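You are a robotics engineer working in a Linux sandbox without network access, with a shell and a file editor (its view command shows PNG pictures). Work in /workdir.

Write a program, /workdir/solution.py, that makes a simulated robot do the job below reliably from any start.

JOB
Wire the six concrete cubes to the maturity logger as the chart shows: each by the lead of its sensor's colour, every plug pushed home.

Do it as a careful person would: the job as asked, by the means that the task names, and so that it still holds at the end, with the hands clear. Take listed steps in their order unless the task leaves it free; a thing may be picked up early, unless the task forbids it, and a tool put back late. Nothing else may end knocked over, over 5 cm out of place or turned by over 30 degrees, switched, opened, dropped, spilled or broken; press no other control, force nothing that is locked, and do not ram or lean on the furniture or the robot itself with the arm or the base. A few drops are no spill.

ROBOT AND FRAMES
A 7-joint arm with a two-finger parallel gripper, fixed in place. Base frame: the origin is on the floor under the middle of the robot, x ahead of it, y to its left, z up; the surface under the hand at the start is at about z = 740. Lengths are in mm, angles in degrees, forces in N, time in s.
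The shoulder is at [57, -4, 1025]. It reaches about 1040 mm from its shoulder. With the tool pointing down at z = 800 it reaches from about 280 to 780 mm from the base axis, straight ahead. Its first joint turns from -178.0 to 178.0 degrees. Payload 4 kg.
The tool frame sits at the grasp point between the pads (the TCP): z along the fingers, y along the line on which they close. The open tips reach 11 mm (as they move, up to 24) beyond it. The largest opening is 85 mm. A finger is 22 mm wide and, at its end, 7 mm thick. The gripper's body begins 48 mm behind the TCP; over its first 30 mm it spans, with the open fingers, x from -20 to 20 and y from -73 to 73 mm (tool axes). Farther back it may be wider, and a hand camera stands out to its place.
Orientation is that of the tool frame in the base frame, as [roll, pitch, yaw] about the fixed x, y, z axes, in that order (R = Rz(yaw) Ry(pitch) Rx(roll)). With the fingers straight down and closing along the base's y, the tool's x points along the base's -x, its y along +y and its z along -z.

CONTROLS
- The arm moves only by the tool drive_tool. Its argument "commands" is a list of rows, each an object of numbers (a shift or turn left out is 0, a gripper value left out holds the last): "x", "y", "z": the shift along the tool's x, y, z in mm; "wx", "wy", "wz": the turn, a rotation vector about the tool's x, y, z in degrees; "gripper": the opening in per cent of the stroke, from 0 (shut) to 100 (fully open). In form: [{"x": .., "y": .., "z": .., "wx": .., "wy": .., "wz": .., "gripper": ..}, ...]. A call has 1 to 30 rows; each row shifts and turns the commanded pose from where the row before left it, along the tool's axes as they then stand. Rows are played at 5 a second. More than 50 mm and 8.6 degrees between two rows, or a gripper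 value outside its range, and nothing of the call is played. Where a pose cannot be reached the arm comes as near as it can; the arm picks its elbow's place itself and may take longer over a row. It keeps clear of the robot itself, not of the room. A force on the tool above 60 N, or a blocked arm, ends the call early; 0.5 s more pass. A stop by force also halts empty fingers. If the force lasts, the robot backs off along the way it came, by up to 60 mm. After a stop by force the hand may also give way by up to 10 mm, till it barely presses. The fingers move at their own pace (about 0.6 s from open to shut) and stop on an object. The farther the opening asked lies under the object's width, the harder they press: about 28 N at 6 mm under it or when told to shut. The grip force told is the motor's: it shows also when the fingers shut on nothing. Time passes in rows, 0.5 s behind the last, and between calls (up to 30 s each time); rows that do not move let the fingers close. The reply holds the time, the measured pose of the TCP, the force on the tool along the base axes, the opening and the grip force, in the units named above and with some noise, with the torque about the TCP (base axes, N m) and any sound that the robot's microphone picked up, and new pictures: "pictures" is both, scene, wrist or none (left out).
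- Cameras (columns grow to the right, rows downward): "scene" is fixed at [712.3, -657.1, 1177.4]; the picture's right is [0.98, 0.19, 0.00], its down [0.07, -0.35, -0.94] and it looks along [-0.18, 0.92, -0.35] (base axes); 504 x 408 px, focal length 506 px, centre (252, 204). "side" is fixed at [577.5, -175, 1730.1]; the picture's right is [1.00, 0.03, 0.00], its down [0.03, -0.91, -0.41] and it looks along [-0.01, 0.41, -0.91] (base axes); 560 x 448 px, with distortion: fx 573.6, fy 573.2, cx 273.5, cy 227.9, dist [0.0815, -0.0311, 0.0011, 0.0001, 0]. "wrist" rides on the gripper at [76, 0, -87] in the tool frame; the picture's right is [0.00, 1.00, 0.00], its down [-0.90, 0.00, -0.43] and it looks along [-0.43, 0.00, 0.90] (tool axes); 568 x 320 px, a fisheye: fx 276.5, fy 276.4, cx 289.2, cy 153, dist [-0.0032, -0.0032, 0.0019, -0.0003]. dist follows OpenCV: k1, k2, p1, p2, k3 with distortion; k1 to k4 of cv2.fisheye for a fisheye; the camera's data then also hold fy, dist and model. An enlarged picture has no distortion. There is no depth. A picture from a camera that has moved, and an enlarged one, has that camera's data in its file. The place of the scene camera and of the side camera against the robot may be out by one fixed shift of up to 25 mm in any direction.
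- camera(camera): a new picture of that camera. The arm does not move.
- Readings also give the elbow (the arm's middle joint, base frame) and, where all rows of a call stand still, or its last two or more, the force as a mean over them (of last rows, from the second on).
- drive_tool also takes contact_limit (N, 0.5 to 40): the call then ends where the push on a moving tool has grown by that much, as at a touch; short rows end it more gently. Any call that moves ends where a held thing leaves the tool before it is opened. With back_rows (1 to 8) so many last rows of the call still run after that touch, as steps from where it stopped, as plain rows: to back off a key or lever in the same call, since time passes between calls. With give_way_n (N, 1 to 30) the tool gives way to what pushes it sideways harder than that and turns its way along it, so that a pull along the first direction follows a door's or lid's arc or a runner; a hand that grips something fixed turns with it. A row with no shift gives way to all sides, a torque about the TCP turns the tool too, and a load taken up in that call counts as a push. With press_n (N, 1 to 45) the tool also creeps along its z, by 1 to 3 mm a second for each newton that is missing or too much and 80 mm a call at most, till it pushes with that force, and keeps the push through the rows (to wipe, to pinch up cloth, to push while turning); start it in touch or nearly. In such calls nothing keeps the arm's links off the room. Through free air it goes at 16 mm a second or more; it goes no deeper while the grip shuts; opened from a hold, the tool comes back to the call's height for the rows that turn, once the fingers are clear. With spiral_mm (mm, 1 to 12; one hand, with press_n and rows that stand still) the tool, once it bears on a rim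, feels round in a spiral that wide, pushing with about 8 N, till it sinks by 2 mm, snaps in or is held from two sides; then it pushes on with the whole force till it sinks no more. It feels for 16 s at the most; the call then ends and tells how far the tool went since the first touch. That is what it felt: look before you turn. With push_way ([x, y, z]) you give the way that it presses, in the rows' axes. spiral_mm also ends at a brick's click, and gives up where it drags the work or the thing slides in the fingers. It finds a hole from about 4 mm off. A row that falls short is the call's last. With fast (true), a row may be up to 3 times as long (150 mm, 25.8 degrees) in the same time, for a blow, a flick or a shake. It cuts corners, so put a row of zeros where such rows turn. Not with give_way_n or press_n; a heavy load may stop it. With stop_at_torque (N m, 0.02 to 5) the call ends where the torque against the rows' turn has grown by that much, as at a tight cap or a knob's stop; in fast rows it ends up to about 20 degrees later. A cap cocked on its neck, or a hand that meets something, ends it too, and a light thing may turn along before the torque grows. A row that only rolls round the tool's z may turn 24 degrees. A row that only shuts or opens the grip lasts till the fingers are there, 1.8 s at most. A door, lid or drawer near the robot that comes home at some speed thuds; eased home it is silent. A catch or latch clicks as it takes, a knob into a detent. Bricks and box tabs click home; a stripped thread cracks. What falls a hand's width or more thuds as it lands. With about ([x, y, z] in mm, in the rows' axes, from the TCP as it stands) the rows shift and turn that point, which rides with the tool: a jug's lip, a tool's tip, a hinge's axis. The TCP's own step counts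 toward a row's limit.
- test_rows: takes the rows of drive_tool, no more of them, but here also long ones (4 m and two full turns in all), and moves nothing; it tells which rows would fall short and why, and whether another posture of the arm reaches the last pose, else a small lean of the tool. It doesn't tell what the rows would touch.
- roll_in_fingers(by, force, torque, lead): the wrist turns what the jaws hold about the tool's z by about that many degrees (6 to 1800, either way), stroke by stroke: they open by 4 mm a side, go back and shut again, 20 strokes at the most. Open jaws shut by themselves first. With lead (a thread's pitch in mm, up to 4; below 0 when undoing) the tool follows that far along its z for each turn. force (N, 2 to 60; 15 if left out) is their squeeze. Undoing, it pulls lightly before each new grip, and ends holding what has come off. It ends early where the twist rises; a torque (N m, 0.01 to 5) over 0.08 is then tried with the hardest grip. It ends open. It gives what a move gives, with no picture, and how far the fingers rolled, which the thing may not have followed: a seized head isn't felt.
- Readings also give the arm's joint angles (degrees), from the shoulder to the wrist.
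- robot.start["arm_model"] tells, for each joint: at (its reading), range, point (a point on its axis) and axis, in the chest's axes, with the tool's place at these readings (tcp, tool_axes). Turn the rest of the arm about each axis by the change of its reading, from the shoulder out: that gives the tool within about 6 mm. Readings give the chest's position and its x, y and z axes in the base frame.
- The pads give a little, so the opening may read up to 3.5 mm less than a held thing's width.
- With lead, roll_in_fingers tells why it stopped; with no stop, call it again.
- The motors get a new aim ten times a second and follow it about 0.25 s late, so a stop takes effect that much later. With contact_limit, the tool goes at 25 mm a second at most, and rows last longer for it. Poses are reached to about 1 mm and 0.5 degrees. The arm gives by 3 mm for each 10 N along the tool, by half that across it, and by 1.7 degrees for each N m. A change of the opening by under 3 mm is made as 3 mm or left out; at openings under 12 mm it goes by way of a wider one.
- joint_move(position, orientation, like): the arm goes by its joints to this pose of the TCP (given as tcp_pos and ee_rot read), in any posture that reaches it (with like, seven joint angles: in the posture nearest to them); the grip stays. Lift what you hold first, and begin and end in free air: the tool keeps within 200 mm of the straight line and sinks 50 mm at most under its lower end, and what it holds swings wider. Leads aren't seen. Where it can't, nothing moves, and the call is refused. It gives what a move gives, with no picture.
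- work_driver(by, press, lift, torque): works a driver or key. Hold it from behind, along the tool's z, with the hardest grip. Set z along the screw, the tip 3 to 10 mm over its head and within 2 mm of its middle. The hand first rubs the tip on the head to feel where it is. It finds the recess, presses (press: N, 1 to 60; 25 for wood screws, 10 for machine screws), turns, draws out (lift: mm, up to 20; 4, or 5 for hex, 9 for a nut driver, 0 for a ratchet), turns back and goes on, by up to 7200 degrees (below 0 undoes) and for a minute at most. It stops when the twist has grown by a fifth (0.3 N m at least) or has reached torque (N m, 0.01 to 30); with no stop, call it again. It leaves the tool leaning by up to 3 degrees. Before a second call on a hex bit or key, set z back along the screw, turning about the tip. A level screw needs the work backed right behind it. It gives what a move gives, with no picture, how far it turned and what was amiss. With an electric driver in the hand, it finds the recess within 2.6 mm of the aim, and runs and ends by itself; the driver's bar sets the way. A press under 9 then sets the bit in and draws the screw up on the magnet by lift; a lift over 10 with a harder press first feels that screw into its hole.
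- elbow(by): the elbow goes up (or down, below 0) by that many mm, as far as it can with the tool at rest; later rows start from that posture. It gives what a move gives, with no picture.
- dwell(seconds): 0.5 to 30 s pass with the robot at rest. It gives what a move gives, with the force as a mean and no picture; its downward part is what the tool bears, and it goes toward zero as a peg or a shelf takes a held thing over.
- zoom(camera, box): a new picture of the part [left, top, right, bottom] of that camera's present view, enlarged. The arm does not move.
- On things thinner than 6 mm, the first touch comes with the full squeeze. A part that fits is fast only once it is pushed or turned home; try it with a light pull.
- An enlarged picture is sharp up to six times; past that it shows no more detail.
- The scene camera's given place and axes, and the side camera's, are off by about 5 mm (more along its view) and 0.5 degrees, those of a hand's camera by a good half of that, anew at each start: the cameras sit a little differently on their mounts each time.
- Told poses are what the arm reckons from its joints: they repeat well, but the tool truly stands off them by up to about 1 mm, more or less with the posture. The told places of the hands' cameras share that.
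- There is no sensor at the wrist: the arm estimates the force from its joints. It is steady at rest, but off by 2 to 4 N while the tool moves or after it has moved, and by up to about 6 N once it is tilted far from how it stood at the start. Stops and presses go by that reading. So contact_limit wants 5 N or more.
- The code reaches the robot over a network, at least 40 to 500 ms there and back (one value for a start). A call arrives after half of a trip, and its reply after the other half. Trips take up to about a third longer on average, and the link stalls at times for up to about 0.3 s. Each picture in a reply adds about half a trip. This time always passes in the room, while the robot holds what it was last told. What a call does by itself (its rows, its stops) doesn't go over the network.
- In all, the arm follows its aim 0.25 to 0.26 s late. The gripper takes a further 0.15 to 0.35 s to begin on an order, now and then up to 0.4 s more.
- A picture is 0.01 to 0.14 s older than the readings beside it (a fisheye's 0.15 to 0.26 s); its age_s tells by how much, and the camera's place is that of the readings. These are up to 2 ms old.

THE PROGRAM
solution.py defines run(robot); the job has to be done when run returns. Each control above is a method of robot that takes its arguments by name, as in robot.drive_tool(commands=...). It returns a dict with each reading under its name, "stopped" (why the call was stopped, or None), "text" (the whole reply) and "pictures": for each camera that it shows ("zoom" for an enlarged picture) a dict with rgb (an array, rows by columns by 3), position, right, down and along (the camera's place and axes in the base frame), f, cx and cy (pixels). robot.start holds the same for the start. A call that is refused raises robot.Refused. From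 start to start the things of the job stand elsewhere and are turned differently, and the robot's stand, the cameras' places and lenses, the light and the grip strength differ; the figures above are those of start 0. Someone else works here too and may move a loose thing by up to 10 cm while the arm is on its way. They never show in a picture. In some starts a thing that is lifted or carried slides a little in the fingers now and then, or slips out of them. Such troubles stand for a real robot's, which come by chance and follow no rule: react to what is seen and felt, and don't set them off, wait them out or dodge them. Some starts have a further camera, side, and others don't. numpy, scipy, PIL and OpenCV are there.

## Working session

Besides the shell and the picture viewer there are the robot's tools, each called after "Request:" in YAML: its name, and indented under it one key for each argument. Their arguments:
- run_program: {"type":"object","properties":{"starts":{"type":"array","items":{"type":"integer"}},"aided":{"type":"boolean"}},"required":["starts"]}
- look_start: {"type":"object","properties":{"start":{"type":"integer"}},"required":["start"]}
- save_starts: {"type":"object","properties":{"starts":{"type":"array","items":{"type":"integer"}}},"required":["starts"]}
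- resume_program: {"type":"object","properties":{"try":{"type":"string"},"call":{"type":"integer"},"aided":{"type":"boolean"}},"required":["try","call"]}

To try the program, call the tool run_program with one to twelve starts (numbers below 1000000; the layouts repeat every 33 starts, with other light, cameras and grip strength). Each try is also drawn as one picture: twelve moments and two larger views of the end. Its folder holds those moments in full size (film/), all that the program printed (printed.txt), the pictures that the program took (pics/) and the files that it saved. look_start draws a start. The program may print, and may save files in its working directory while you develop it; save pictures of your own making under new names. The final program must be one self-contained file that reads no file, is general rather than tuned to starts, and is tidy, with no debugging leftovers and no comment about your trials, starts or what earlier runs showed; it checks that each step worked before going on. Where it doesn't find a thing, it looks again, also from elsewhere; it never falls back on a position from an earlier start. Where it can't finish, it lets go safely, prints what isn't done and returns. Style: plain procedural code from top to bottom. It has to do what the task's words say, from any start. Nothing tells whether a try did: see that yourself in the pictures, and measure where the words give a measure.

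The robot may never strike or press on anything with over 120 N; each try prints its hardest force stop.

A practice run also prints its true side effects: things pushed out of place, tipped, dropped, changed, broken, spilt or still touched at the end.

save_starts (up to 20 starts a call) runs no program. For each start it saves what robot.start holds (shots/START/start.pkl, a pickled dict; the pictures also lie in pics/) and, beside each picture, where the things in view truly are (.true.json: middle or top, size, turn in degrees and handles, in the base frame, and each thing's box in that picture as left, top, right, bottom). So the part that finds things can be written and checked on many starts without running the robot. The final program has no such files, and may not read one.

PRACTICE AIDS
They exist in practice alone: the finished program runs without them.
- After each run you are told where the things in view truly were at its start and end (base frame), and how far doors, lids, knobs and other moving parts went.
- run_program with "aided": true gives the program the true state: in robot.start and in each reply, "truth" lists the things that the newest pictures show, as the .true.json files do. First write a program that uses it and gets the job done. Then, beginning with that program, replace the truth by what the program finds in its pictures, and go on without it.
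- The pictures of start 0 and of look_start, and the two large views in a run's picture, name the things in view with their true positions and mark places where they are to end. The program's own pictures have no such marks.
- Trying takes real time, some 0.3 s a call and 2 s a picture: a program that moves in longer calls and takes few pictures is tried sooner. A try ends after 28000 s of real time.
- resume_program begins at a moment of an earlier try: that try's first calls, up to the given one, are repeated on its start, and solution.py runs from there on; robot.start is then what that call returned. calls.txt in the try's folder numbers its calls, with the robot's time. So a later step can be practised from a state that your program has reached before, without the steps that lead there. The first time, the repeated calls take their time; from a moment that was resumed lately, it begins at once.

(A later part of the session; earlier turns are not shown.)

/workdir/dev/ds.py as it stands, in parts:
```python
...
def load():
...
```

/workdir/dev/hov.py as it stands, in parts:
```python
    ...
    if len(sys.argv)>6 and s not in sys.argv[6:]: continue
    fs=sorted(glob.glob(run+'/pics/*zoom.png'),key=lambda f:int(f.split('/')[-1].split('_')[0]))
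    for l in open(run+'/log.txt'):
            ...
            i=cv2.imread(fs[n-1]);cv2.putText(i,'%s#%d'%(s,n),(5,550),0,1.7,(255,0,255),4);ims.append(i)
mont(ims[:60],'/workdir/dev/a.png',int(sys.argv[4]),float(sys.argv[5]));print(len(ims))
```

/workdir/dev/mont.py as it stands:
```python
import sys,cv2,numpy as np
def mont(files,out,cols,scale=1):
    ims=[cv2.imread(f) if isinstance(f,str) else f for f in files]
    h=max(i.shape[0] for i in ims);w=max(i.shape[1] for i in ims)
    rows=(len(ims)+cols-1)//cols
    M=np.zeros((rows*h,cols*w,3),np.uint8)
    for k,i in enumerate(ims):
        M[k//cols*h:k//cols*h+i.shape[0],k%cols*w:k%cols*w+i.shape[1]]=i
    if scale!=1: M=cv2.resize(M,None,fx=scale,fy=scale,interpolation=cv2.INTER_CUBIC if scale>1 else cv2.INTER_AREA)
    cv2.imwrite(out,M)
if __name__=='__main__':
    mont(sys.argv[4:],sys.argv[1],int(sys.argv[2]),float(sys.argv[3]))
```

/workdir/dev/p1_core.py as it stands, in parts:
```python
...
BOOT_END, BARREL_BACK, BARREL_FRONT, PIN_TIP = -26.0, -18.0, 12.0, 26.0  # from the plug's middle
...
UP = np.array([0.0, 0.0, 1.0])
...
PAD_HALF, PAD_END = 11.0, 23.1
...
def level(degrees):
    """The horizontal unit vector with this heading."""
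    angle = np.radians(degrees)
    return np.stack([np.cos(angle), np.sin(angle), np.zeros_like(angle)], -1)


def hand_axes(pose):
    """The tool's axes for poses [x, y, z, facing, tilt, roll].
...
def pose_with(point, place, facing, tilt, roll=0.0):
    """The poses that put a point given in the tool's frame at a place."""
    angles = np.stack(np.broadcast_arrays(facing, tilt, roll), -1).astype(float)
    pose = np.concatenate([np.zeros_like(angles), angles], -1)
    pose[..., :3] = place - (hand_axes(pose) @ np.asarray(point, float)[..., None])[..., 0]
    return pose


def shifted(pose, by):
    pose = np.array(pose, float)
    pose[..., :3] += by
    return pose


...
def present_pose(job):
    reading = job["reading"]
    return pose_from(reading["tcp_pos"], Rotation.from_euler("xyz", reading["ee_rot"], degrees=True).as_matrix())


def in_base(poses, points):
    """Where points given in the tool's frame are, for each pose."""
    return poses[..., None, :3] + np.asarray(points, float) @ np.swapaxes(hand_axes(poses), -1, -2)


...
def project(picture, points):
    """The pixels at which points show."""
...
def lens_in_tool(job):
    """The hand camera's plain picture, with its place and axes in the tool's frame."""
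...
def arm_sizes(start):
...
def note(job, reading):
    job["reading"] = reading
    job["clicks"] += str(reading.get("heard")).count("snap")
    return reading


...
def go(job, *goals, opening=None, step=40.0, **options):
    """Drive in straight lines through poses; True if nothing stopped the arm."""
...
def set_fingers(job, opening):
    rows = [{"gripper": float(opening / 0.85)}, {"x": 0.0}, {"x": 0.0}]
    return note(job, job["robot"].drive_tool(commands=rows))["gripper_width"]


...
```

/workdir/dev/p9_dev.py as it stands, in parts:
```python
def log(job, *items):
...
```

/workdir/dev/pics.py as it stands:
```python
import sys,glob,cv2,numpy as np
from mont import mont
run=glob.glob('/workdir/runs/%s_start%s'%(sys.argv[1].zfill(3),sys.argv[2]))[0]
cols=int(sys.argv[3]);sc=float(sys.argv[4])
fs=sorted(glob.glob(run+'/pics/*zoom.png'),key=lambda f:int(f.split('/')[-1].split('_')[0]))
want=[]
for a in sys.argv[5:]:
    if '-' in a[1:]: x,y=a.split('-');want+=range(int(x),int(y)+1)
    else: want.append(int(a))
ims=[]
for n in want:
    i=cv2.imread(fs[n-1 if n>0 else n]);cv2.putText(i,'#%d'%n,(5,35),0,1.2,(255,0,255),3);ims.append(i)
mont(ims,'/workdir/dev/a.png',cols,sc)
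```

```bash
cd /workdir; grep -h -E "REFUSED|OFF|STOPPED|CARRY" runs/011_*/log.txt | cut -c1-200 | head -20; for s in 0 2 6 13 15; do echo $s $(grep -c REFUSED runs/011_start$s/log.txt) $(grep -c OFF runs/011_start$s/log.txt) $(grep -c " way" runs/011_start$s/log.txt); done; grep -v -E " way| near| flip| laid" runs/011_start15/log.txt | sed 's/\.0\([],)]\)/\1/g; s/, /,/g' | cut -c1-150 | head -120
```

```text
776 #41   REFUSED it found no way there; nothing moved [410.2, 92.4, 997.5, 168.1, -26.3, -14.7] [-68.0, -22.0, -60.8, 131.3, -48.5, 39.7, -158.0]
1717 #96   REFUSED it found no way there; nothing moved [410.6, 92.5, 996.7, 168.2, -26.2, -14.6] [-68.6, -22.0, -61.3, 131.2, -48.5, 39.7, -157.9]
60 #7   REFUSED it found no way there; nothing moved [274.6, 78.0, 1069.1, 2.1, 18.0, -0.0] [-35.8, -33.6, -29.3, 122.4, -20.1, 70.3, 14.2]
344 #22  CARRY FAILED 11.50
397 #23  CARRY FAILED 11.50
449 #24  CARRY FAILED 11.50
502 #25  CARRY FAILED 11.50
554 #26  CARRY FAILED 11.50
2049 #118   REFUSED it found no way there; nothing moved [296.2, -268.6, 1043.9, -55.1, 37.9, 0.0] [-41.5, -15.2, 0.0, 132.2, 18.4, 27.0, -27.2]
607 #42  CARRY FAILED 11.50
871 #49  CARRY FAILED 11.50
1840 #106   REFUSED it found no way there; nothing moved [313.2, -50.8, 1037.9, -0.8, 29.4, 2.0] [-29.9, -25.7, 0.0, 133.6, -20.7, 48.5, 39.1]
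1840 #106   REFUSED it found no way there; nothing moved [305.1, -16.1, 1044.1, -26.2, 38.0, 0.0] [-21.6, -36.0, -25.5, 138.0, 5.1, 41.6, -32.9]
59 #7   REFUSED it found no way there; nothing moved [339.1, 42.8, 1052.0, 6.8, 18.0, 0.0] [-52.2, -24.2, -37.8, 121.3, -23.9, 62.7, 29.7]
59 #7   REFUSED it found no way there; nothing moved [337.8, 80.9, 1069.1, -0.4, 18.0, 0.0] [-57.3, -30.6, -44.9, 117.3, -27.0, 68.6, 19.3]
205 #19  CARRY FAILED 11.30
1685 #127   REFUSED it found no way there; nothing moved [307.3, -154.6, 1044.1, -32.0, 38.0, 0.0] [-32.0, -27.3, 0.0, 137.9, 0.0, 31.4, 0.0]
185 #16   REFUSED it found no way there; nothing moved [448.9, 137.1, 997.2, 75.7, 16.1, -25.7] [104.3, 11.0, 95.1, 125.0, -31.2, 29.1, 91.4]
275 #20   REFUSED it found no way there; nothing moved [448.6, 136.6, 1050.0, 172.9, -26.5, -14.4] [-70.5, -20.9, -67.9, 117.8, -40.4, 46.9, -169.2]
1054 #70  CARRY FAILED 11.60
0 2 0 124
2 3 0 117
6 3 0 127
13 2 0 123
15 2 0 112
56 #7 logger 0.96 [370.6,-369.6,791.3] 269.15 [1.6,-1.3,0.9,-0.3,0.1,0.8] [6,6,6,6,6,6] [-365,-316.1,1024.9]
72 #9 cubes {'yellow': [297,43],'red': [-316,7],'white': [-189,-13],'blue': [176,-8],'purple': [445,-5],'green': [-442,20]}
83 #10 chart {'green': 4,'red': 1,'white': 5,'blue': 2,'yellow': 6,'purple': 3} [-108.8,361.7,0]
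83 #10 == blue logger
94 #11 blue [((0.95),[132,92],158),((0.95),[145,124],159)] (68,[170,50,0])
116 #12  take False touch 0.53 width 12.40 miss 1.74
118 #12  spot [-40,190] turn 0.00 cost 15.75
155 #13  take True touch 0.83 width 11.50 miss 1.48
171 #14  hole facing -95.00 0.83 [1.2,0.5] width 11.50
176 #14  poke 0 0 depth 10.58 11.50
184 #15  push 7.10 click 1 sunk 5.14 [-2,1,2]
188 #16 == blue sensor
205 #17 blue [((1),[118,137],-133)] (62,[-180,10,0])
222 #18  take False touch 0.94 width 11.50 miss 2.43
224 #18  spot [60,110] turn 90.00 cost 24.64
264 #19  take True touch 0.43 width 11.50 miss 2.07
274 #20  hole facing -75.00 0.97 [1.2,0.7] width 11.50
279 #20  poke 0 0 depth 10.67 11.50
288 #21  push 7.80 click 1 sunk 5.73 [-1,2,2]
292 #22 == white logger
304 #23 white [((0.99),[-87,94],0),((0.99),[-87,129],-1)] (24,[-8,50,0])
328 #24  take True touch 0.43 width 12.40 miss 2.29
341 #25  hole facing -85.00 0.84 [-1.5,0.9] width 12.40
346 #25  poke 0 0 depth 9.90 12.40
355 #26  push 6.80 click 1 sunk 3.93 [-2,1,-0]
359 #27 == white sensor
368 #28 white [((0.99),[-85,130],-14)] (89,[-170,20,0])
391 #29  take False touch 4.13 width 11.50 miss 5.15
393 #29  spot [-80,190] turn 0.00 cost 5.04
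429 #30  take True touch 0.53 width 11.50 miss 1.92
441 #31  hole facing -70.00 0.98 [-1.9,1.9] width 11.50
446 #31  poke 0 0 depth 9.94 11.50
454 #32  push 6.80 click 1 sunk 4.42 [-3,0,-0]
459 #33 == yellow logger
472 #34 yellow [((0.83),[-124,288],1),((0.82),[-124,252],1)] (16,[0,50,0])
494 #35  take True touch 0.53 width 12.40 miss 1.78
508 #36  hole facing -100.00 0.82 [-1.7,0.5] width 12.40
513 #36  poke 0 0 depth 8.23 12.40
522 #37  push 6.50 click 0 sunk 0.33 [-2,1,1]
524 #37  PRESS click 0 sunk 4.23 [-9,10,44]
530 #38  BOOT 12.40
538 #39  push 5.60 click 0 sunk 0.53 [-2,3,1]
541 #39  PRESS click 0 sunk 6.83 [-8,9,41]
557 #41 yellow [((0.88),[-117,216],-172)] (28,[-16,50,0])
592 #42  take True touch 0.83 width 11.50 miss 1.60
607 #42  CARRY FAILED 11.50
607 #42  spot [-180,230] turn 0.00 cost 5.17
666 #44  take False touch 0.84 width 11.50 miss 2.50
667 #44  spot [-180,230] turn -60.00 cost 12.77
737 #46  take False touch 1.14 width 11.50 miss 2.73
739 #46  spot [-180,230] turn -60.00 cost 12.33
812 #48  take False touch 0.94 width 11.50 miss 1.80
814 #48  spot [-240,130] turn -15.00 cost 12.14
857 #49  take True touch 0.63 width 12.10 miss 2.55
871 #49  CARRY FAILED 11.50
871 #49  spot [-240,90] turn 0.00 cost 3.21
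890 #49 == yellow sensor
912 #50 yellow [((0.82),[-235,95],-121)] (15,[0,50,0])
944 #51  take True touch 0.33 width 12.10 miss 2.10
961 #52  hole facing -85.00 0.98 [-0.6,-0.2] width 12.10
966 #52  poke 0 0 depth 8.11 11.50
972 #53  BOOT 11.50
981 #54  push 5.60 click 0 sunk 0.22 [-2,4,1]
983 #54  PRESS click 0 sunk 2.42 [-12,15,40]
989 #55  BOOT 11.50
1070 #63 == red logger
1077 #64 red [((0.96),[35,280],-168),((0.95),[43,242],-165)] (62,[-180,10,0])
1095 #65  take False touch 0.74 width 12.40 miss 2.85
1097 #65  spot [-40,230] turn -45.00 cost 16.10
1133 #66  take True touch 1.13 width 12.40 miss 5.11
1148 #67  hole facing -95.00 0.82 [1.5,0.8] width 12.40
1153 #67  poke 0 0 depth 8.10 12.10
1161 #68  push 6.50 click 1 sunk 5.40 [0,1,-0]
1166 #69 == red sensor
1184 #70 red [((0.97),[18,202],-72)] (62,[0,10,0])
1206 #71  take False touch 0.74 width 11.50 miss 2.46
1208 #71  spot [-20,190] turn 45.00 cost 12.22
1247 #72  take True touch 0.43 width 11.50 miss 2.10
1265 #73  hole facing -155.00 0.98 [-0.2,1] width 11.50
1270 #73  poke 0 0 depth 9.64 11.50
1278 #74  push 6.50 click 1 sunk 4.30 [-2,1,-1]
1282 #75 == green logger
1312 #76 green [((0.98),[-0,117],24),((0.98),[-18,138],12)] (66,[-180,30,0])
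1335 #77  take False touch 5.03 width 0.00 miss 5.53
1350 #78 green [((0.98),[-1,117],23),((0.98),[-19,138],12)] (67,[0,10,0])
1366 #79  take False touch 5.03 width 0.00 miss 5.48
1376 #80 green [((0.98),[-0,118],23),((0.98),[-19,139],13)] (66,[0,-20,0])
1390 #81  take False touch 6.10 width 0.00 miss 6.92
1399 #82 green [((0.98),[-0,118],23),((0.98),[-18,139],14)] (66,[-180,-10,0])
1422 #83  take False touch 4.24 width 12.10 miss 6.06
1423 #83  spot [-20,190] turn 0.00 cost 6.06
1462 #84  take True touch 0.33 width 12.40 miss 1.62
1480 #85  hole facing -105.00 0.84 [-0.5,0.5] width 12.40
1486 #85  poke 0 0 depth 12.66 12.40
1490 #86 == purple logger
1504 #87 purple [((0.99),[55,165],-167),((0.99),[50,194],-164)] (62,[0,10,0])
1527 #88  take False touch 0.94 width 12.40 miss 2.06
1529 #88  spot [-40,190] turn -45.00 cost 16.90
1570 #89  take True touch 0.63 width 11.20 miss 2.40
1586 #90  hole facing -90.00 0.80 [-0,1] width 11.50
1591 #90  poke 0 0 depth 9.97 11.50
1600 #91  push 6.80 click 1 sunk 3.77 [-1,0,-2]
1604 #92 == green sensor
1633 #93 green [((0.98),[0,151],0)] (12,[0,50,0])
1655 #94  take True touch 0.33 width 11.50 miss 2.19
1668 #95  hole facing -25.00 0.89 [0.6,-1.3] width 11.20
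1672 #95  poke 0 0 depth 0.59 11.50
1677 #96  poke 2 0 depth 8.39 11.50
1686 #97  push 6.80 click 1 sunk 5.80 [-2,-1,-1]
1690 #98 == purple sensor
1703 #99 purple [((0.99),[32,216],175)] (62,[0,10,0])
1726 #100  take False touch 0.94 width 11.50 miss 2.49
1728 #100  spot [-40,210] turn -30.00 cost 11.73
1769 #101  take True touch 0.93 width 11.50 miss 2.05
1783 #102  hole facing -125.00 0.92 [-2.8,-0.6] width 11.50
1788 #102  poke 0 0 depth 3.00 11.50
1793 #103  poke 2 0 depth 8.60 11.50
1800 #104  BOOT 11.50
1808 #105  push 5.90 click 0 sunk 1.50 [-2,8,21]
1811 #105  PRESS click 1 sunk 15.60 [-2,4,1]
```

```bash
cd /workdir; cat > dev/ins.py <<'E'
import sys,glob,re
for run in sorted(glob.glob('/workdir/runs/%s_start*'%sys.argv[1].zfill(3))):
    s=run.split('start')[1]
    if len(sys.argv)>2 and s not in sys.argv[2:]: continue
    out='';cur=''
    for l in open(run+'/log.txt'):
        w=l.split();l=l.replace(', ',',').replace('.0,',',').replace('.0]',']')
        v=l.split()
        if w[2]=='==': cur=w[3][0]+w[4][0].upper()
        if w[2]=='hole': out+='\n%s%s %s f%d m%s %s'%(s,w[1],cur,float(v[4]),v[5][1:],v[6])
        if w[2]=='poke': out+=' d%.1f'%float(w[6])
        if w[2]=='push': out+=' |w%s c%s s%.1f'%(v[3][:3],v[5],float(v[7]))
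        if w[2]=='PRESS': out+=' P c%s s%.1f %s'%(v[4],float(v[6]),v[7])
        if w[2]=='BOOT': out+=' B%.0f'%float(v[3])
    print(out[1:])
E
python3 dev/ins.py 11 0 2 6 13
```

```text
0#34 wL f-85 m.84 [1.7,-0.4] d8.4 |w6.5 c1 s7.4
0#39 wS f-130 m.99 [0.3,-1.8] d10.1 |w6.5 c1 s4.9
0#45 rL f-80 m.85 [0.5,-0.7] d9.0
0#49 rS f-125 m.99 [1.7,-0.7] d9.0 |w6.5 c1 s8.7
0#54 yL f-80 m.83 [1.3,-0.5] d6.9 |w5.6 c1 s10.4
0#60 yS f-65 m.99 [0.9,0.5] d7.7 B11 |w2.7 c1 s6.6 B3
0#69 gL f-110 m.82 [2.7,-0.3] d7.9 |w6.0 c0 s0.9 P c0 s4.5 [-13,-3,46] B12 |w2.7 c0 s0.5 P c0 s2.5 [-14,-4,45] B3
0#91 gS f-120 m.91 [1.6,0.6] d1.4 d6.5 |w5.6 c0 s4.7 P c0 s7.8 [-8,-11,45] B12 |w2.4 c1 s6.5 B2
0#99 pS f-105 m.98 [0.9,-1.7] d4.7 d5.7 B0
0#105 pS f-105 m.98 [1,-1.5] d0.5 d0.7 d8.7 |w7.1 c0 s3.5 P c0 s3.6 [-6,-1,4] |w6.8 c0 s1.9 P c0 s4.5 [-6,0,4] |w6.8 c0 s1.6 P c0 s4.6 [-5,-2,3]
13#14 wL f-85 m.16 [-2.6,3.3] d2.1 d11.8 |w7.2 c1 s4.2
13#20 wS f-165 m.99 [4.4,0.7] d0.8 d1.1 d0.9 d1.1 d1.2 d1.1 d1.2 d1.2 d1.6 d1.4 d-0.3 d1.6 d1.6 d1.6 d1.4 d1.8 d1.6
13#30 bL f-60 m.83 [-0.6,-1.3] d13.0 |w7.2 c1 s3.3
13#40 bS f-70 m.99 [-1.6,-0.8] d1.3 d1.4 d9.8 |w7.2 c1 s5.5
13#46 rL f90 m.16 [-3.1,-2.9] d0.8 d12.7 |w6.7 c1 s4.7
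13#52 rS f-135 m.99 [1.6,-5.3] d2.5 d2.5 d12.0 B11 |w6.5 c1 s4.0
13#61 yL f-80 m.17 [-3.6,-2.3] d1.9 d10.2 |w6.0 c1 s6.1
13#75 gL f-80 m.84 [2.3,-1.7] d1.1 d1.3 d10.9 |w7.2 c1 s4.4
13#86 pL f-75 m.67 [2.7,-1.5] d5.4 d11.2 |w7.2 c1 s5.7
13#92 gS f-115 m.28 [-3.4,-7.3] d0.1 d0.6 d0.5 d0.6 d0.5 d0.3 d0.7 d0.3 d0.6 d0.6 d0.5 d0.7 d0.5 d0.5 d0.6 d0.5 d0.7
13#97 gS f-115 m.28 [-3.5,-7.1] d2.6 d2.7 d2.7 d2.7 d3.0 d2.7 d2.7 d15.0 |w2.9 c0 s1.4 P c0 s3.8 [4,5,44] B3 B12 B2
13#112 pS f-85 m.94 [5.8,-2.1] d7.0 |w6.5 c0 s1.8 P c0 s4.2 [-5,14,44] B11 |w5.5 c1 s7.3
2#13 wL f-85 m.85 [-0.2,0] d8.5 |w6.6 c0 s2.7 P c0 s3.4 [-7,6,45] B12 |w5.9 c0 s6.7 P c0 s7.3 [-9,8,44]
2#22 wL f-85 m.14 [-2.6,2.4] d-4.8 d-4.7 d-4.8 d-4.7 d-4.7 d-4.6 d-4.8 d5.7 |w3.9 c0 s11.8 P c0 s13.9 [-11,-0,44] B4 B12 B0
2#45 bL f-65 m.85 [0,0] d8.8 |w6.6 c1 s6.8
2#51 bS f-75 m.99 [0.2,-0.1] d7.8 |w6.6 c0 s2.1 P c0 s4.1 [-6,6,45] B12 |w5.9 c0 s6.2 P c0 s8.0 [-9,8,46]
2#73 yL f-95 m.84 [-0.6,0.3] d6.3 |w6.2 c0 s3.9 P c0 s4.9 [-10,8,44] B12 |w4.7 c0 s-0.3 P c1 s5.2 [-11,5,44]
2#84 yS f-65 m.99 [-0.6,0.1] d7.3 |w6.6 c1 s8.4
2#89 rL f0 m.04 [1,-1.8] d12.3 |w7.4 c1 s4.6
2#94 rS f-125 m.98 [1.7,0.4] d1.2 d0.9 d8.2 |w6.6 c0 s3.3 P c1 s8.9 [-4,2,1]
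2#101 pL f-70 m.58 [-0.2,0.1] d-5.2 d-4.4 d-4.3 d-4.3 d-4.0 d-4.1 d-4.3 d-3.7 d-3.7 d-3.6 d-3.7 d-3.6 d-3.7 d-0.3 d3.7 d-4.9 d-4.7
2#104 pL f-70 m.42 [0,0] d12.1 |w7.0 c1 s5.4
2#112 gL f-80 m0.01 [3.5,2.5] d6.3 |w6.6 c0 s5.6 P c1 s10.8 [-12,2,44]
2#124 gS f-115 m.86 [1.9,1.1] d8.3 |w6.6 c1 s8.0
6#13 wL f-85 m.87 [-0.4,0.2] d9.9 |w6.8 c1 s5.8
6#18 wS f-140 m.99 [-0.1,-0.8] d9.3 |w6.8 c1 s5.5
6#24 bL f-75 m.87 [0.2,0.1] d8.4 |w6.4 c1 s12.5
6#30 bS f-75 m.99 [1.3,-0.2] d7.4 |w6.4 c0 s2.0 P c0 s4.6 [-12,-1,45] B12 |w4.8 c0 s0.1 P c0 s2.2 [-13,-3,45]
6#44 rL f-70 m.85 [0.3,-0.1] d7.7 |w6.4 c0 s1.1 P c0 s4.0 [-6,-8,44] B12 |w5.6 c0 s1.7 P c0 s6.5 [-8,-9,45]
6#51 rL f-70 m.42 [1.2,-0.3] d-12.3 d-10.5 d-10.6 d-10.4 d-10.1 d-10.0 d-3.0 d-1.1 d-2.4 d-1.9 d-1.7 d-1.6 d-1.7 d5.7
6#63 yL f-90 m.85 [-1.3,0.1] d0.8 d9.1 |w6.4 c0 s-0.2 P c0 s2.6 [-8,-4,44] B12 |w5.6 c0 s0.2 P c0 s5.7 [-11,-7,45]
6#77 yS f-60 m.99 [0.1,-0.4] d2.5 d8.4 |w6.4 c0 s2.0 P c0 s5.8 [-17,-3,42] B12 |w5.6 c0 s1.5 P c0 s9.4 [-18,-4,40]
6#96 gL f-90 m.86 [0,0] d8.4 |w6.4 c0 s0.7 P c0 s3.3 [-9,-6,46] B12 |w6.0 c0 s1.8 P c0 s5.6 [-9,-5,46]
6#103 gL f-90 m.22 [0.3,0.3] d6.8
6#111 pL f-85 m.84 [-0.1,0.4] d3.2 d-2.7 d-2.5 d-2.4 d3.2 d3.0 d-2.6 d-2.2 d-2.7 d-2.6 d-2.2 d-2.3 d-2.7 d-2.5 d-2.5 d-2.6 d-2.3
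6#114 pL f-85 m.84 [-0.1,0.2] d11.8
6#126 pS f-90 m.98 [-1,-0.4] d2.0 d7.3 B11 |w6.0 c1 s7.3
```

```bash
cd /workdir; cat > dev/multi.py <<'E'
import sys,glob,cv2,numpy as np
from mont import mont
# multi.py RUN cols scale s:n-m ...
ims=[]
for a in sys.argv[4:]:
    s,r=a.split(':');run='/workdir/runs/%s_start%s'%(sys.argv[1].zfill(3),s)
    fs=sorted(glob.glob(run+'/pics/*zoom.png'),key=lambda f:int(f.split('/')[-1].split('_')[0]))
    for part in r.split(','):
        x,*y=part.split('-')
        for n in range(int(x),int(y[0] if y else x)+1):
            i=cv2.imread(fs[n-1]);cv2.putText(i,'%s#%d'%(s,n),(5,i.shape[0]-15),0,1.5,(255,0,255),3);ims.append(i)
mont(ims,'/workdir/dev/a.png',int(sys.argv[2]),float(sys.argv[3]))
E
python3 dev/multi.py 11 4 0.62 2:13-16 6:30-33 6:63,65-67
```

```text
(no output)
```

View /workdir/dev/a.png

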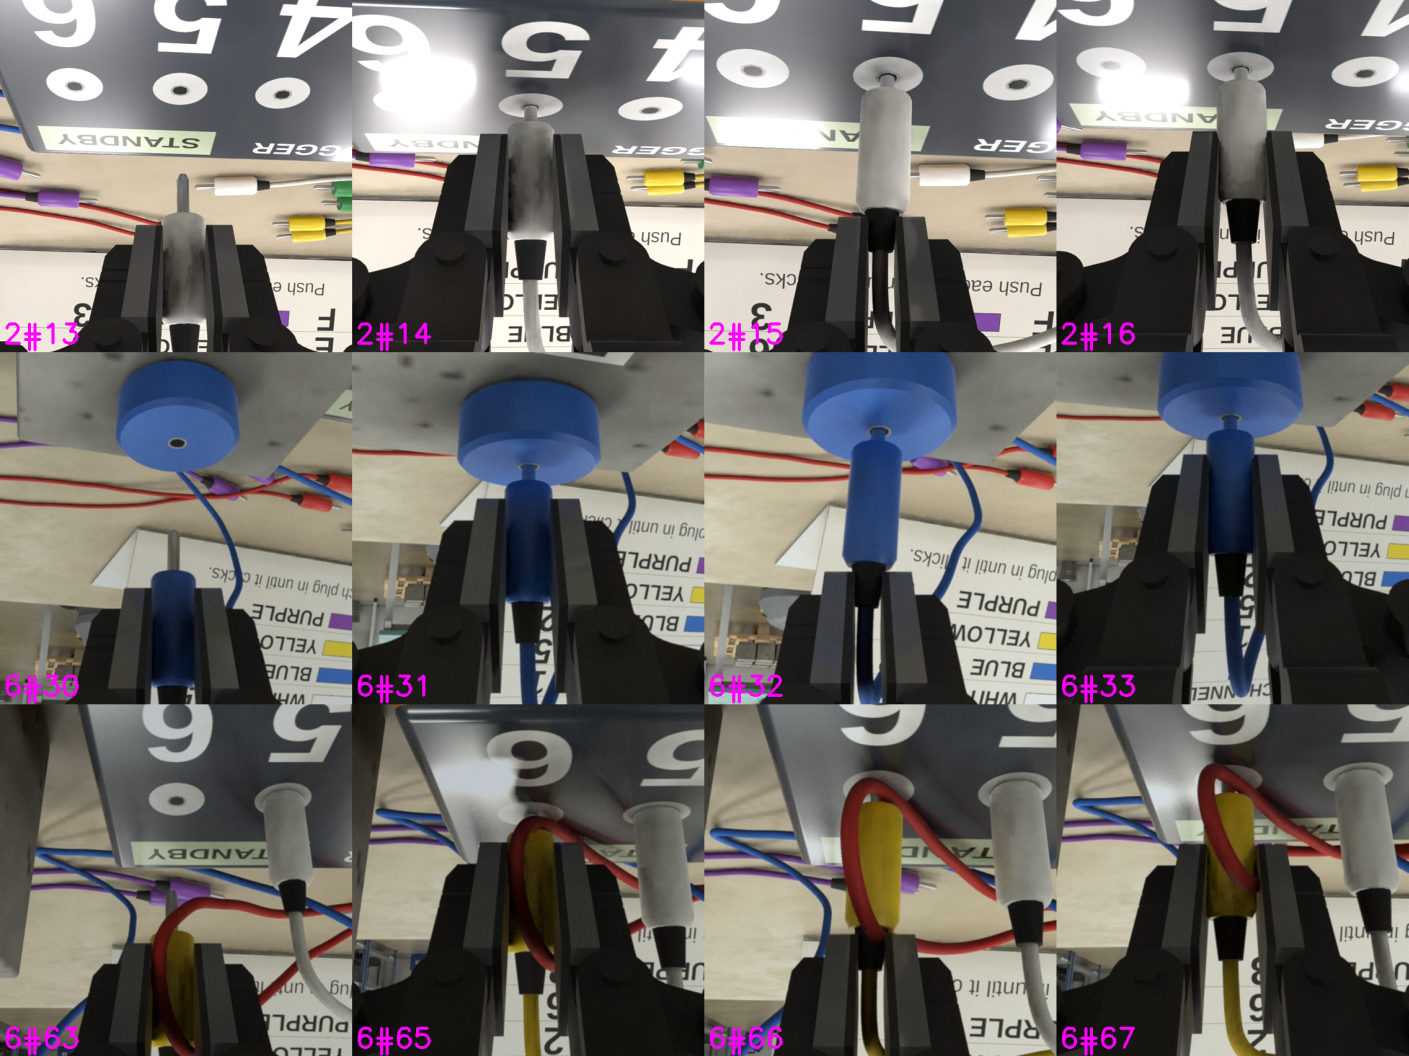

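```bash
cd /workdir; cat runs/010_start2/printed.txt; grep -n "" runs/011_start2/calls.txt | sed -n 60,100p | tr '\n' ';' | sed 's/[0-9]*:\([0-9]*\) /\1 /g'; grep -n "#13 \|#14 " runs/011_start2/log.txt | cut -c1-100; grep "#30 \|#31 " runs/011_start6/log.txt | cut -c1-100
```

```text
depth 9.699999999999932 [1.0, 0.8, -1.0]
18.7
boot 6.6 29.3
2.0 [ 0.9  1.  -0.2] 0.0 [ 0.9 -0.1  3.7] 6.6  
4.0 [ 0.9  1.1 -0.3] -0.1 [ 1.1 -0.5  8.9] 6.6  
6.0 [ 0.7  1.4 -0.5] -0.2 [ 1.1 -0.3 13.1] 6.6  
8.0 [ 0.8  1.6 -1. ] -0.4 [ 1.   1.  15.9] 6.6  
10.0 [ 0.8  1.6 -1.6] -0.4 [ 1.3  0.5 20.3] 6.6  
12.0 [ 1.1  1.6 -5.7] -0.2 [ 1.8  0.3 16.3] 6.6 snap 
14.0 [ 1.1  1.6 -5.7] -0.3 [ 2.2  0.  20.4] 6.6  
16.0 [ 1.1  1.5 -5.7] -0.4 [ 2.6 -0.3 25.8] 6.6  
18.0 [ 1.3  1.3 -6.2] -0.6 [ 3.  -0.5 30.1] 6.6  
20.0 [ 1.4  1.  -7.1] -0.6 [ 2.7 -0.5 33.3] 7.0  
22.0 [ 1.6  1.1 -7.4] -0.7 [ 4.1 -2.  39. ] 7.0  
24.0 [ 1.7  1.  -7.5] -0.8 [ 4.2 -2.2 42.1] 7.0  
26.0 [ 2.2  1.1 -7.8] -0.9 [ 4.7 -2.6 47.4] 7.4  
28.0 [ 2.7  1.  -8.3] -1.0 [ 5.1 -3.  51.6] 7.4  
60 122.4 s dwell;61 122.4 s zoom;62 124.0 s drive_tool;63 127.2 s drive_tool;64 128.3 s dwell;65 128.3 s zoom;66 129.9 s drive_tool;67 131.3 s drive_tool;68 132.8 s drive_tool;69 135.3 s drive_tool;70 137.5 s drive_tool;71 138.5 s dwell;72 138.6 s zoom;73 141.1 s drive_tool;74 142.0 s drive_tool;75 143.6 s drive_tool;76 144.7 s dwell;77 144.7 s zoom;78 146.3 s drive_tool;79 147.7 s drive_tool;80 149.2 s drive_tool;81 152.0 s drive_tool;82 154.1 s drive_tool;83 155.2 s dwell;84 155.2 s zoom;85 157.8 s drive_tool;86 159.1 s drive_tool;87 162.3 s joint_move;88 166.3 s joint_move;89 168.5 s drive_tool;90 169.5 s dwell;91 169.6 s zoom;92 175.0 s joint_move;93 179.1 s joint_move;94 181.2 s joint_move;95 183.5 s joint_move;96 184.5 s drive_tool;97 185.5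 s dwell;98 185.6 s zoom;99 187.5 s drive_tool;100 188.7 s drive_tool;24:122 #13  hole facing -85.00 0.85 [-0.2, 0.0] width 12.50
25:127 #13  poke 0 0 depth 8.48 12.50
26:135 #14  push 6.60 click 0 sunk 2.66 [-2.0, 1.0, -0.0]
27:138 #14  PRESS click 0 sunk 3.36 [-7.0, 6.0, 45.0]
513 #30  hole facing -75.00 0.99 [1.3, -0.2] width 11.60
519 #30  poke 0 0 depth 7.37 11.60
529 #31  push 6.40 click 0 sunk 2.04 [-3.0, -0.0, -2.0]
531 #31  PRESS click 0 sunk 4.64 [-12.0, -1.0, 45.0]
```

```bash
cd /workdir; cat > dev/held.py <<'E'
import pickle,sys,numpy as np
f=open('/workdir/runs/%s_start%s/meta.pkl'%(sys.argv[1].zfill(3),sys.argv[2]),'rb')
while 1:
    n,meta,pose,st=pickle.load(f)
    if n==int(sys.argv[3]): print(pose.round(1),{k:np.round(v,2).tolist() if k!='colour' else v for k,v in st['held'].items()},st['camera error'].round(2).tolist());break
E
python3 dev/held.py 11 2 14; python3 dev/held.py 11 6 31; python3 dev/held.py 11 6 97; grep -n "" runs/011_start6/calls.txt | awk '$2>=512 && $2<=531' | tr '\n' ';'
cat > dev/x2.py <<'E'

def keep(job, picture): pass

def run(robot):
    job = {"robot": robot, "reading": robot.start, "arm": arm_sizes(robot.start), "camera error": np.zeros(6), "clicks": 0}
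    job["reading"] = robot.drive_tool(commands=[{'x': 0.0}], pictures='wrist'); job['lens'] = lens_in_tool(job)
    now = present_pose(job); ways = np.array([level(now[3]), level(now[3] + 90), UP]); axes = hand_axes(now)
    pin = np.array([np.sin(np.radians(40)), 0, np.cos(np.radians(40))])
    shoulder = in_base(now, [MIDDLE + BARREL_BACK * pin])[0]
    def shots():
        c = robot.camera(camera='scene')['pictures']['scene']; x, y = project(c, shoulder - 12 * UP)
        robot.zoom(camera='scene', box=[float(x - 34), float(y - 34), float(x + 34), float(y + 34)])
    shots()
    set_fingers(job, 19); shots()
    g = pose_with([PAD_HALF, 0, PAD_END], shoulder + 3 * UP, *now[3:])
    go(job, g, step=10); print('boot', set_fingers(job, 0)); shots()
    f0 = np.array(robot.dwell(seconds=0.5)['wrist_force']); print(f0)
    total = np.zeros(3)
    for k, step in enumerate(STEPS):
        total += step
        r = note(job, robot.drive_tool(commands=[dict(zip('xyz', map(float, (step @ ways) @ axes)))] + [{'x': 0.0}] * 3))
        d = present_pose(job) - g
        print(total, (ways @ d[:3]).round(1), '%.1f' % d[4], (ways @ (r['wrist_force'] - f0)).round(1), r['gripper_width'], r.get('heard') or '', r['stopped'] or '')
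        if k == 4: shots()
        if r['stopped'] or job['clicks']: break
    shots()
E
```

```text
[ 3.537e+02 -2.710e+02  8.271e+02 -1.753e+02 -4.020e+01 -2.000e-01] {'colour': 'white', 'middle': [-2.08, 0.0, 25.57], 'pin': [0.64, -0.0, 0.77], 'pose': [511.2, -207.7, 764.0, -81.27, 50.1, 0.19]} [-0.87, 1.45, 2.98, 0.24, -0.17, 0.43]
[ 6.072e+02 -4.300e+01  8.926e+02 -1.205e+02 -4.020e+01 -3.000e-01] {'colour': 'blue', 'middle': [-2.39, -0.0, 26.24], 'pin': [0.64, -0.0, 0.77], 'pose': [547.2, 252.0, 764.7, 132.0, 50.0, 0.0]} [-1.01, -1.34, 6.08, -0.26, 0.15, 0.31]
[ 4.870e+02  8.200e+01  8.289e+02 -1.350e+02 -4.040e+01 -1.000e-01] {'colour': 'green', 'middle': [-0.96, -0.0, 26.98], 'pin': [0.64, -0.0, 0.76], 'pose': [612.3, 200.6, 764.1, -64.32, 49.9, 0.32]} [-1.01, -1.34, 6.08, -0.26, 0.15, 0.31]
226:226 512.0 s joint_move;227:227 513.3 s dwell;228:228 513.6 s zoom;229:229 515.5 s drive_tool;230:230 519.0 s drive_tool;231:231 520.3 s dwell;232:232 520.6 s zoom;233:233 522.3 s drive_tool;234:234 523.9 s drive_tool;235:235 525.7 s drive_tool;236:236 528.7 s drive_tool;
```

```bash
cd /workdir; (cat dev/p1_core.py; echo "MIDDLE=np.array([-2.08,0,25.57]); STEPS=np.array([[0,0,-3.]]*6+[[1,0,0]]*5+[[-1,0,0]]*10+[[1,0,0]]*5+[[0,1,0]]*3+[[0,-1,0]]*6)"; cat dev/x2.py) | grep -v '# DEV$' > solution.py
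```

```text
(no output)
```

Request:
resume_program:
  try: "011_start2"
  call: 63

```text
start 2: the program ran to its end; ended at 181 s after 50 calls; force stops 0; side effects: none; picture: runs/012_start2/film.png
truly, at the start (base frame, mm): green probe lead middle [565.0, 45.0, 742.0]; green probe plug middle [545.0, -137.0, 746.0], turned -176.0 degrees; green probe plug middle [574.0, -122.0, 746.0], turned -180.0 degrees; red probe lead middle [583.0, -412.0, 742.0]; red probe plug middle [645.0, -245.0, 746.0], turned -27.0 degrees; red probe plug middle [675.0, -262.0, 746.0], turned 145.0 degrees; white probe lead middle [501.0, -50.0, 742.0]; white probe plug middle [512.0, -226.0, 746.0], turned -171.0 degrees; white probe plug middle [547.0, -221.0, 746.0], turned 9.0 degrees; blue probe lead middle [452.0, -476.0, 742.0]; blue probe plug middle [454.0, -299.0, 746.0], turned 173.0 degrees; blue probe plug middle [489.0, -303.0, 746.0], turned 173.0 degrees; yellow probe lead middle [587.0, 27.0, 744.0]; yellow probe plug middle [622.0, -147.0, 746.0], turned -171.0 degrees; yellow probe plug middle [651.0, -136.0, 746.0], turned -160.0 degrees; purple probe lead middle [526.0, -526.0, 743.0]
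truly, at the end (base frame, mm): green probe lead middle [565.0, 45.0, 742.0]; green probe plug middle [545.0, -137.0, 746.0], turned -176.0 degrees; green probe plug middle [574.0, -122.0, 746.0], turned -180.0 degrees; red probe lead middle [583.0, -412.0, 742.0]; red probe plug middle [645.0, -245.0, 746.0], turned -27.0 degrees; red probe plug middle [675.0, -262.0, 746.0], turned 145.0 degrees; white probe lead middle [482.0, -75.0, 743.0]; white probe plug middle [482.0, -255.0, 746.0], turned -34.0 degrees; white probe plug middle [549.0, -221.0, 746.0], turned 8.0 degrees; blue probe lead middle [452.0, -476.0, 742.0]; blue probe plug middle [454.0, -299.0, 746.0], turned 174.0 degrees; blue probe plug middle [489.0, -303.0, 746.0], turned 173.0 degrees; yellow probe lead middle [587.0, 27.0, 744.0]; yellow probe plug middle [622.0, -147.0, 746.0], turned -171.0 degrees; yellow probe plug middle [651.0, -136.0, 746.0], turned -160.0 degrees; purple probe lead middle [526.0, -526.0, 743.0]
boot 0.0
[-2.1  0.6 -1.5]
[ 0.  0. -3.] [-0.7  0.4 -2.9] 0.0 [-0.1  0.4  0. ] 0.0  
[ 0.  0. -6.] [-0.8  0.6 -5.9] 0.0 [ 0.3 -0.1 -0.2] 0.0  
[ 0.  0. -9.] [-1.   0.3 -8.7] 0.0 [ 0.8 -0.1  0.2] 0.0  
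[  0.   0. -12.] [ -0.6  -0.2 -11.9] 0.0 [ 0.8 -0.6 -0.4] 0.0  
[  0.   0. -15.] [ -0.5   0.3 -15.1] 0.0 [ 0.4 -0.5 -0.3] 0.0  
[  0.   0. -18.] [ -0.7   0.3 -18.1] 0.0 [-0.3 -0.4  0.8] 0.0  
[  1.   0. -18.] [  0.8   0.4 -18.1] 0.0 [ 0.2 -0.5  0.3] 0.0  
[  2.   0. -18.] [  0.8   0.3 -18.1] 0.0 [ 0.2 -0.5  0.3] 0.0  
[  3.   0. -18.] [  2.1   0.5 -18. ] 0.0 [-0.6 -0.8 -0.3] 0.0  
[  4.   0. -18.] [  3.7   0.4 -18.2] 0.0 [-0.5 -0.6 -0.1] 0.0  
[  5.   0. -18.] [  4.5  -0.3 -18.3] 0.0 [-1.  -0.3  0. ] 0.0  
[  4.   0. -18.] [  3.6   0.2 -18.1] 0.0 [-0.9  0.1  0.2] 0.0  
[  3.   0. -18.] [  2.3   0.4 -18.4] 0.0 [-0.8  0.4  0.5] 0.0  
[  2.   0. -18.] [  0.7   0.2 -18.1] 0.0 [-1.3 -0.2  0.4] 0.0  
[  1.   0. -18.] [  0.7   0.2 -18.2] 0.0 [-1.2  0.   0.4] 0.0  
[  0.   0. -18.] [ -0.7   0.1 -17.9] 0.0 [-0.8  0.3 -0.1] 0.0  
[ -1.   0. -18.] [ -1.5   0.7 -18.3] 0.0 [-0.8  0.1 -0.1] 0.0  
[ -2.   0. -18.] [ -3.    0.5 -17.3] 0.0 [-1.1  0.2 -0.2] 0.0  
[ -3.   0. -18.] [ -3.    0.5 -17.4] 0.0 [-1.2  0.3 -0.1] 0.0  
[ -4.   0. -18.] [ -4.2   0.2 -17.2] 0.0 [-1.   0.5 -0.9] 0.0  
[ -5.   0. -18.] [ -5.8   0.  -17.2] 0.0 [-0.5  0.  -0.4] 0.0  
[ -4.   0. -18.] [ -4.5   0.1 -17.3] 0.0 [-1.   0.7 -1.1] 0.0  
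[ -3.   0. -18.] [ -4.5   0.1 -17.3] 0.0 [-1.   0.6 -1.2] 0.0  
[ -2.   0. -18.] [ -2.9   0.4 -17.2] 0.0 [-0.7  0.7 -0.6] 0.0  
[ -1.   0. -18.] [ -1.4   0.6 -18.2] 0.0 [-0.3  1.  -0.6] 0.0  
[  0.   0. -18.] [ -0.7  -0.  -17.9] 0.0 [ 0.1  0.6 -0.8] 0.0  
[  0.   1. -18.] [ -0.8   1.3 -18.2] 0.0 [-0.3  0.6 -0.7] 0.0  
[  0.   2. -18.] [ -0.3   2.  -18.2] 0.0 [-0.4  0.1 -0.8] 0.0  
[  0.   3. -18.] [ -1.1   2.9 -17.9] 0.0 [-0.3 -0.2 -0.8] 0.0  
[  0.   2. -18.] [ -1.    2.9 -17.9] 0.0 [-0.4 -0.1 -0.9] 0.0  
[  0.   1. -18.] [ -0.9   1.5 -17.9] 0.0 [-1.2  0.5 -1.2] 0.0  
[  0.   0. -18.] [ -0.7   0.1 -18. ] 0.0 [-0.9  0.8 -1. ] 0.0  
[  0.  -1. -18.] [ -0.4  -1.1 -18. ] 0.0 [-0.8  0.5 -1.1] 0.0  
[  0.  -2. -18.] [ -0.4  -1.1 -18.1] 0.0 [-0.9  0.5 -1.1] 0.0  
[  0.  -3. -18.] [ -0.3  -2.5 -17.9] 0.0 [-0.9  0.2 -0.9] 0.0
```

```bash
cd /workdir; ls runs/012_start2/pics | head -20; python3 dev/pics.py 12 2 5 0.6 1-5
```

```text
084_wrist.json
084_wrist.png
085_scene.json
085_scene.png
086_zoom.json
086_zoom.png
088_scene.json
088_scene.png
089_zoom.json
089_zoom.png
092_scene.json
092_scene.png
093_zoom.json
093_zoom.png
101_scene.json
101_scene.png
102_zoom.json
102_zoom.png
137_scene.json
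137_scene.png
```

View /workdir/dev/a.png

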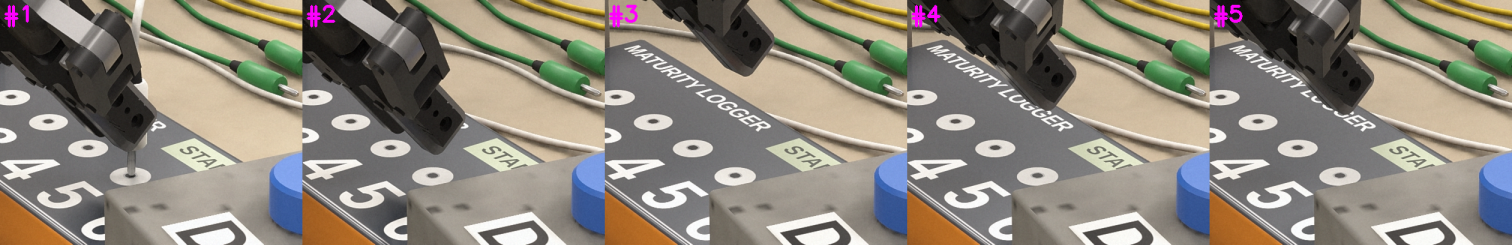

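```bash
cd /workdir; sed -n 58,66p runs/012_start2/calls.txt | tr '\n' ';'; python3 - <<'E'
s=open('dev/x2.py').read()
s=s.replace("""    now = present_pose(job); ways""","""    pose = shifted(present_pose(job), -30 * UP); print(pose)
    for along in (0, 1.5, -1.5):
        aim = shifted(pose, along * level(pose[3]))
        go(job, shifted(aim, UP * 4), step=12); go(job, shifted(aim, UP * -16), step=1.6, contact_limit=12)
        depth = pose[2] - present_pose(job)[2]; print('depth', depth, present_pose(job) - aim, job['reading']['wrist_force'], job['reading']['stopped'])
        if depth > 5.5: break
    now = present_pose(job); ways""")
open('dev/x2.py','w').write(s)
E
(cat dev/p1_core.py; echo "MIDDLE=np.array([-2.08,0,25.57]); STEPS=np.array([[0,0,-3.]]*6+[[1.5,0,0]]*3+[[-1.5,0,0]]*6+[[1.5,0,0]]*3+[[0,1.5,0]]*2+[[0,-1.5,0]]*4)"; cat dev/x2.py) | grep -v '# DEV$' > solution.py
```

```text
58 119.8 s joint_move;59 120.9 s drive_tool;60 122.0 s dwell;61 122.0 s zoom;62 123.7 s drive_tool;63 125.8 s drive_tool;64 126.6 s drive_tool;65 126.7 s camera;66 126.8 s zoom;
```

Request:
resume_program:
  try: "011_start2"
  call: 60

```text
start 2: the program ran to its end; ended at 145 s after 25 calls; force stops 0; side effects: ml white lead a is still touched; ml white lead is still touched; picture: runs/013_start2/film.png
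truly, at the start (base frame, mm): green probe lead middle [565.0, 45.0, 742.0]; green probe plug middle [545.0, -137.0, 746.0], turned -176.0 degrees; green probe plug middle [574.0, -122.0, 746.0], turned -180.0 degrees; red probe lead middle [583.0, -412.0, 742.0]; red probe plug middle [645.0, -245.0, 746.0], turned -27.0 degrees; red probe plug middle [675.0, -262.0, 746.0], turned 145.0 degrees; white probe lead middle [501.0, -50.0, 742.0]; white probe plug middle [512.0, -226.0, 746.0], turned -171.0 degrees; white probe plug middle [547.0, -221.0, 746.0], turned 9.0 degrees; blue probe lead middle [452.0, -476.0, 742.0]; blue probe plug middle [454.0, -299.0, 746.0], turned 173.0 degrees; blue probe plug middle [489.0, -303.0, 746.0], turned 173.0 degrees; yellow probe lead middle [587.0, 27.0, 744.0]; yellow probe plug middle [622.0, -147.0, 746.0], turned -171.0 degrees; yellow probe plug middle [651.0, -136.0, 746.0], turned -160.0 degrees; purple probe lead middle [526.0, -526.0, 743.0]
truly, at the end (base frame, mm): green probe lead middle [565.0, 45.0, 742.0]; green probe plug middle [545.0, -137.0, 746.0], turned -176.0 degrees; green probe plug middle [574.0, -122.0, 746.0], turned -180.0 degrees; red probe lead middle [583.0, -412.0, 742.0]; red probe plug middle [645.0, -245.0, 746.0], turned -27.0 degrees; red probe plug middle [675.0, -262.0, 746.0], turned 145.0 degrees; white probe lead middle [462.0, -109.0, 788.0]; white probe plug middle [371.0, -270.0, 804.0], turned -171.0 degrees; white probe plug middle [549.0, -220.0, 746.0], turned 8.0 degrees; blue probe lead middle [452.0, -476.0, 742.0]; blue probe plug middle [454.0, -299.0, 746.0], turned 173.0 degrees; blue probe plug middle [489.0, -303.0, 746.0], turned 173.0 degrees; yellow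 probe lead middle [587.0, 27.0, 744.0]; yellow probe plug middle [622.0, -147.0, 746.0], turned -171.0 degrees; yellow probe plug middle [651.0, -136.0, 746.0], turned -160.0 degrees; purple probe lead middle [526.0, -526.0, 743.0]
[ 3.53400000e+02 -2.70300000e+02  8.35200000e+02 -1.75335321e+02
 -4.03000430e+01 -7.62668168e-02]
depth 7.800000000000068 [ 0.00000000e+00  0.00000000e+00 -7.80000000e+00  5.96272234e-03
 -1.29142402e-04  2.28800353e-01] [-1.3, 0.4, -1.9] stopped in row 13: the force on the tool changed by as much as was asked; the commanded pose now lies on the row's line, as far along as the tool got
boot 6.6
[-1.5  0.6 -3.1]
[ 0.  0. -3.] [ 0.3 -0.8 -0.8] -0.3 [ 0.9 -0.9  6.5] 6.2  
[ 0.  0. -6.] [ 0.1 -0.3 -0.5] -0.5 [ 1.3 -1.2 10.9] 6.2  
[ 0.  0. -9.] [-0.   0.3 -0.6] -0.8 [ 1.  -0.8 17. ] 6.2  
[  0.   0. -12.] [-0.   0.5 -0.8] -1.1 [ 2.2 -1.5 23.1] 6.2  
[  0.   0. -15.] [ 0.1  1.2 -1. ] -1.3 [ 3.3 -1.5 29.3] 6.2  
[  0.   0. -18.] [ 0.5  1.8 -2.2] -1.5 [ 4.8 -2.5 34.4] 6.6  
[  1.5   0.  -18. ] [ 0.5  1.9 -2.3] -1.6 [ 2.2 -2.2 33.9] 6.6  
[  3.   0. -18.] [ 2.7  0.8 -8.8] -1.0 [ 3.2 -3.3 21.6] 6.6 snap
```

```bash
cd /workdir; for s in 0 2 6 13 15; do grep -h " logger 0\| logger 1" runs/011_start$s/log.txt; done; grep -h " logger 0" runs/008_start13/log.txt; ls -la --time-style=full-iso runs/011_start*/log.txt runs/011_start0/solution.py| cut -c30-; python3 dev/multi.py 11 4 0.6 13:2-7,14,20
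```

```text
54 #7 logger 0.98 [522.4, 70.9, 791.3] 314.49 [-3.9, 1.5, -1.2, 0.1, 0.2, 0.2] [6, 6, 6, 6, 6, 6] [-273.4, -379.7, 1024.8]
55 #7 logger 0.97 [371.2, -219.3, 791.2] 269.63 [-0.9, 1.4, 3.0, 0.2, -0.2, 0.4] [6, 6, 6, 6, 5, 6] [-217.4, -312.6, 1024.8]
61 #7 logger 0.98 [488.4, 106.1, 791.3] 314.52 [-1.0, -1.3, 6.1, -0.3, 0.1, 0.3] [6, 6, 6, 6, 6, 6] [-224.7, -379.9, 1024.9]
56 #7 logger 0.98 [320.8, -220.5, 790.1] 272.07 [-0.6, -1.7, 6.0, -1.1, 0.2, -2.1] [6, 6, 6, 6, 6, 6] [-229.8, -252.8, 1024.9]
56 #7 logger 0.96 [370.6, -369.6, 791.3] 269.15 [1.6, -1.3, 0.9, -0.3, 0.1, 0.8] [6, 6, 6, 6, 6, 6] [-365.0, -316.1, 1024.9]
55 #7 logger 0.98 [321.0, -220.6, 788.9] 271.41 [-1.2, -1.0, 7.2, -0.8, 0.3, -1.3] [6, 6, 6, 6, 6, 6] [-226.9, -255.6, 1024.9]
2 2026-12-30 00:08:39.343084205 +0000 runs/011_start0/log.txt
7 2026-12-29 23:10:44.808275886 +0000 runs/011_start0/solution.py
9 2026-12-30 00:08:57.495779109 +0000 runs/011_start13/log.txt
0 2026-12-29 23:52:09.095042438 +0000 runs/011_start15/log.txt
6 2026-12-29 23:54:53.715049382 +0000 runs/011_start2/log.txt
7 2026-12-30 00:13:51.495097371 +0000 runs/011_start6/log.txt
```

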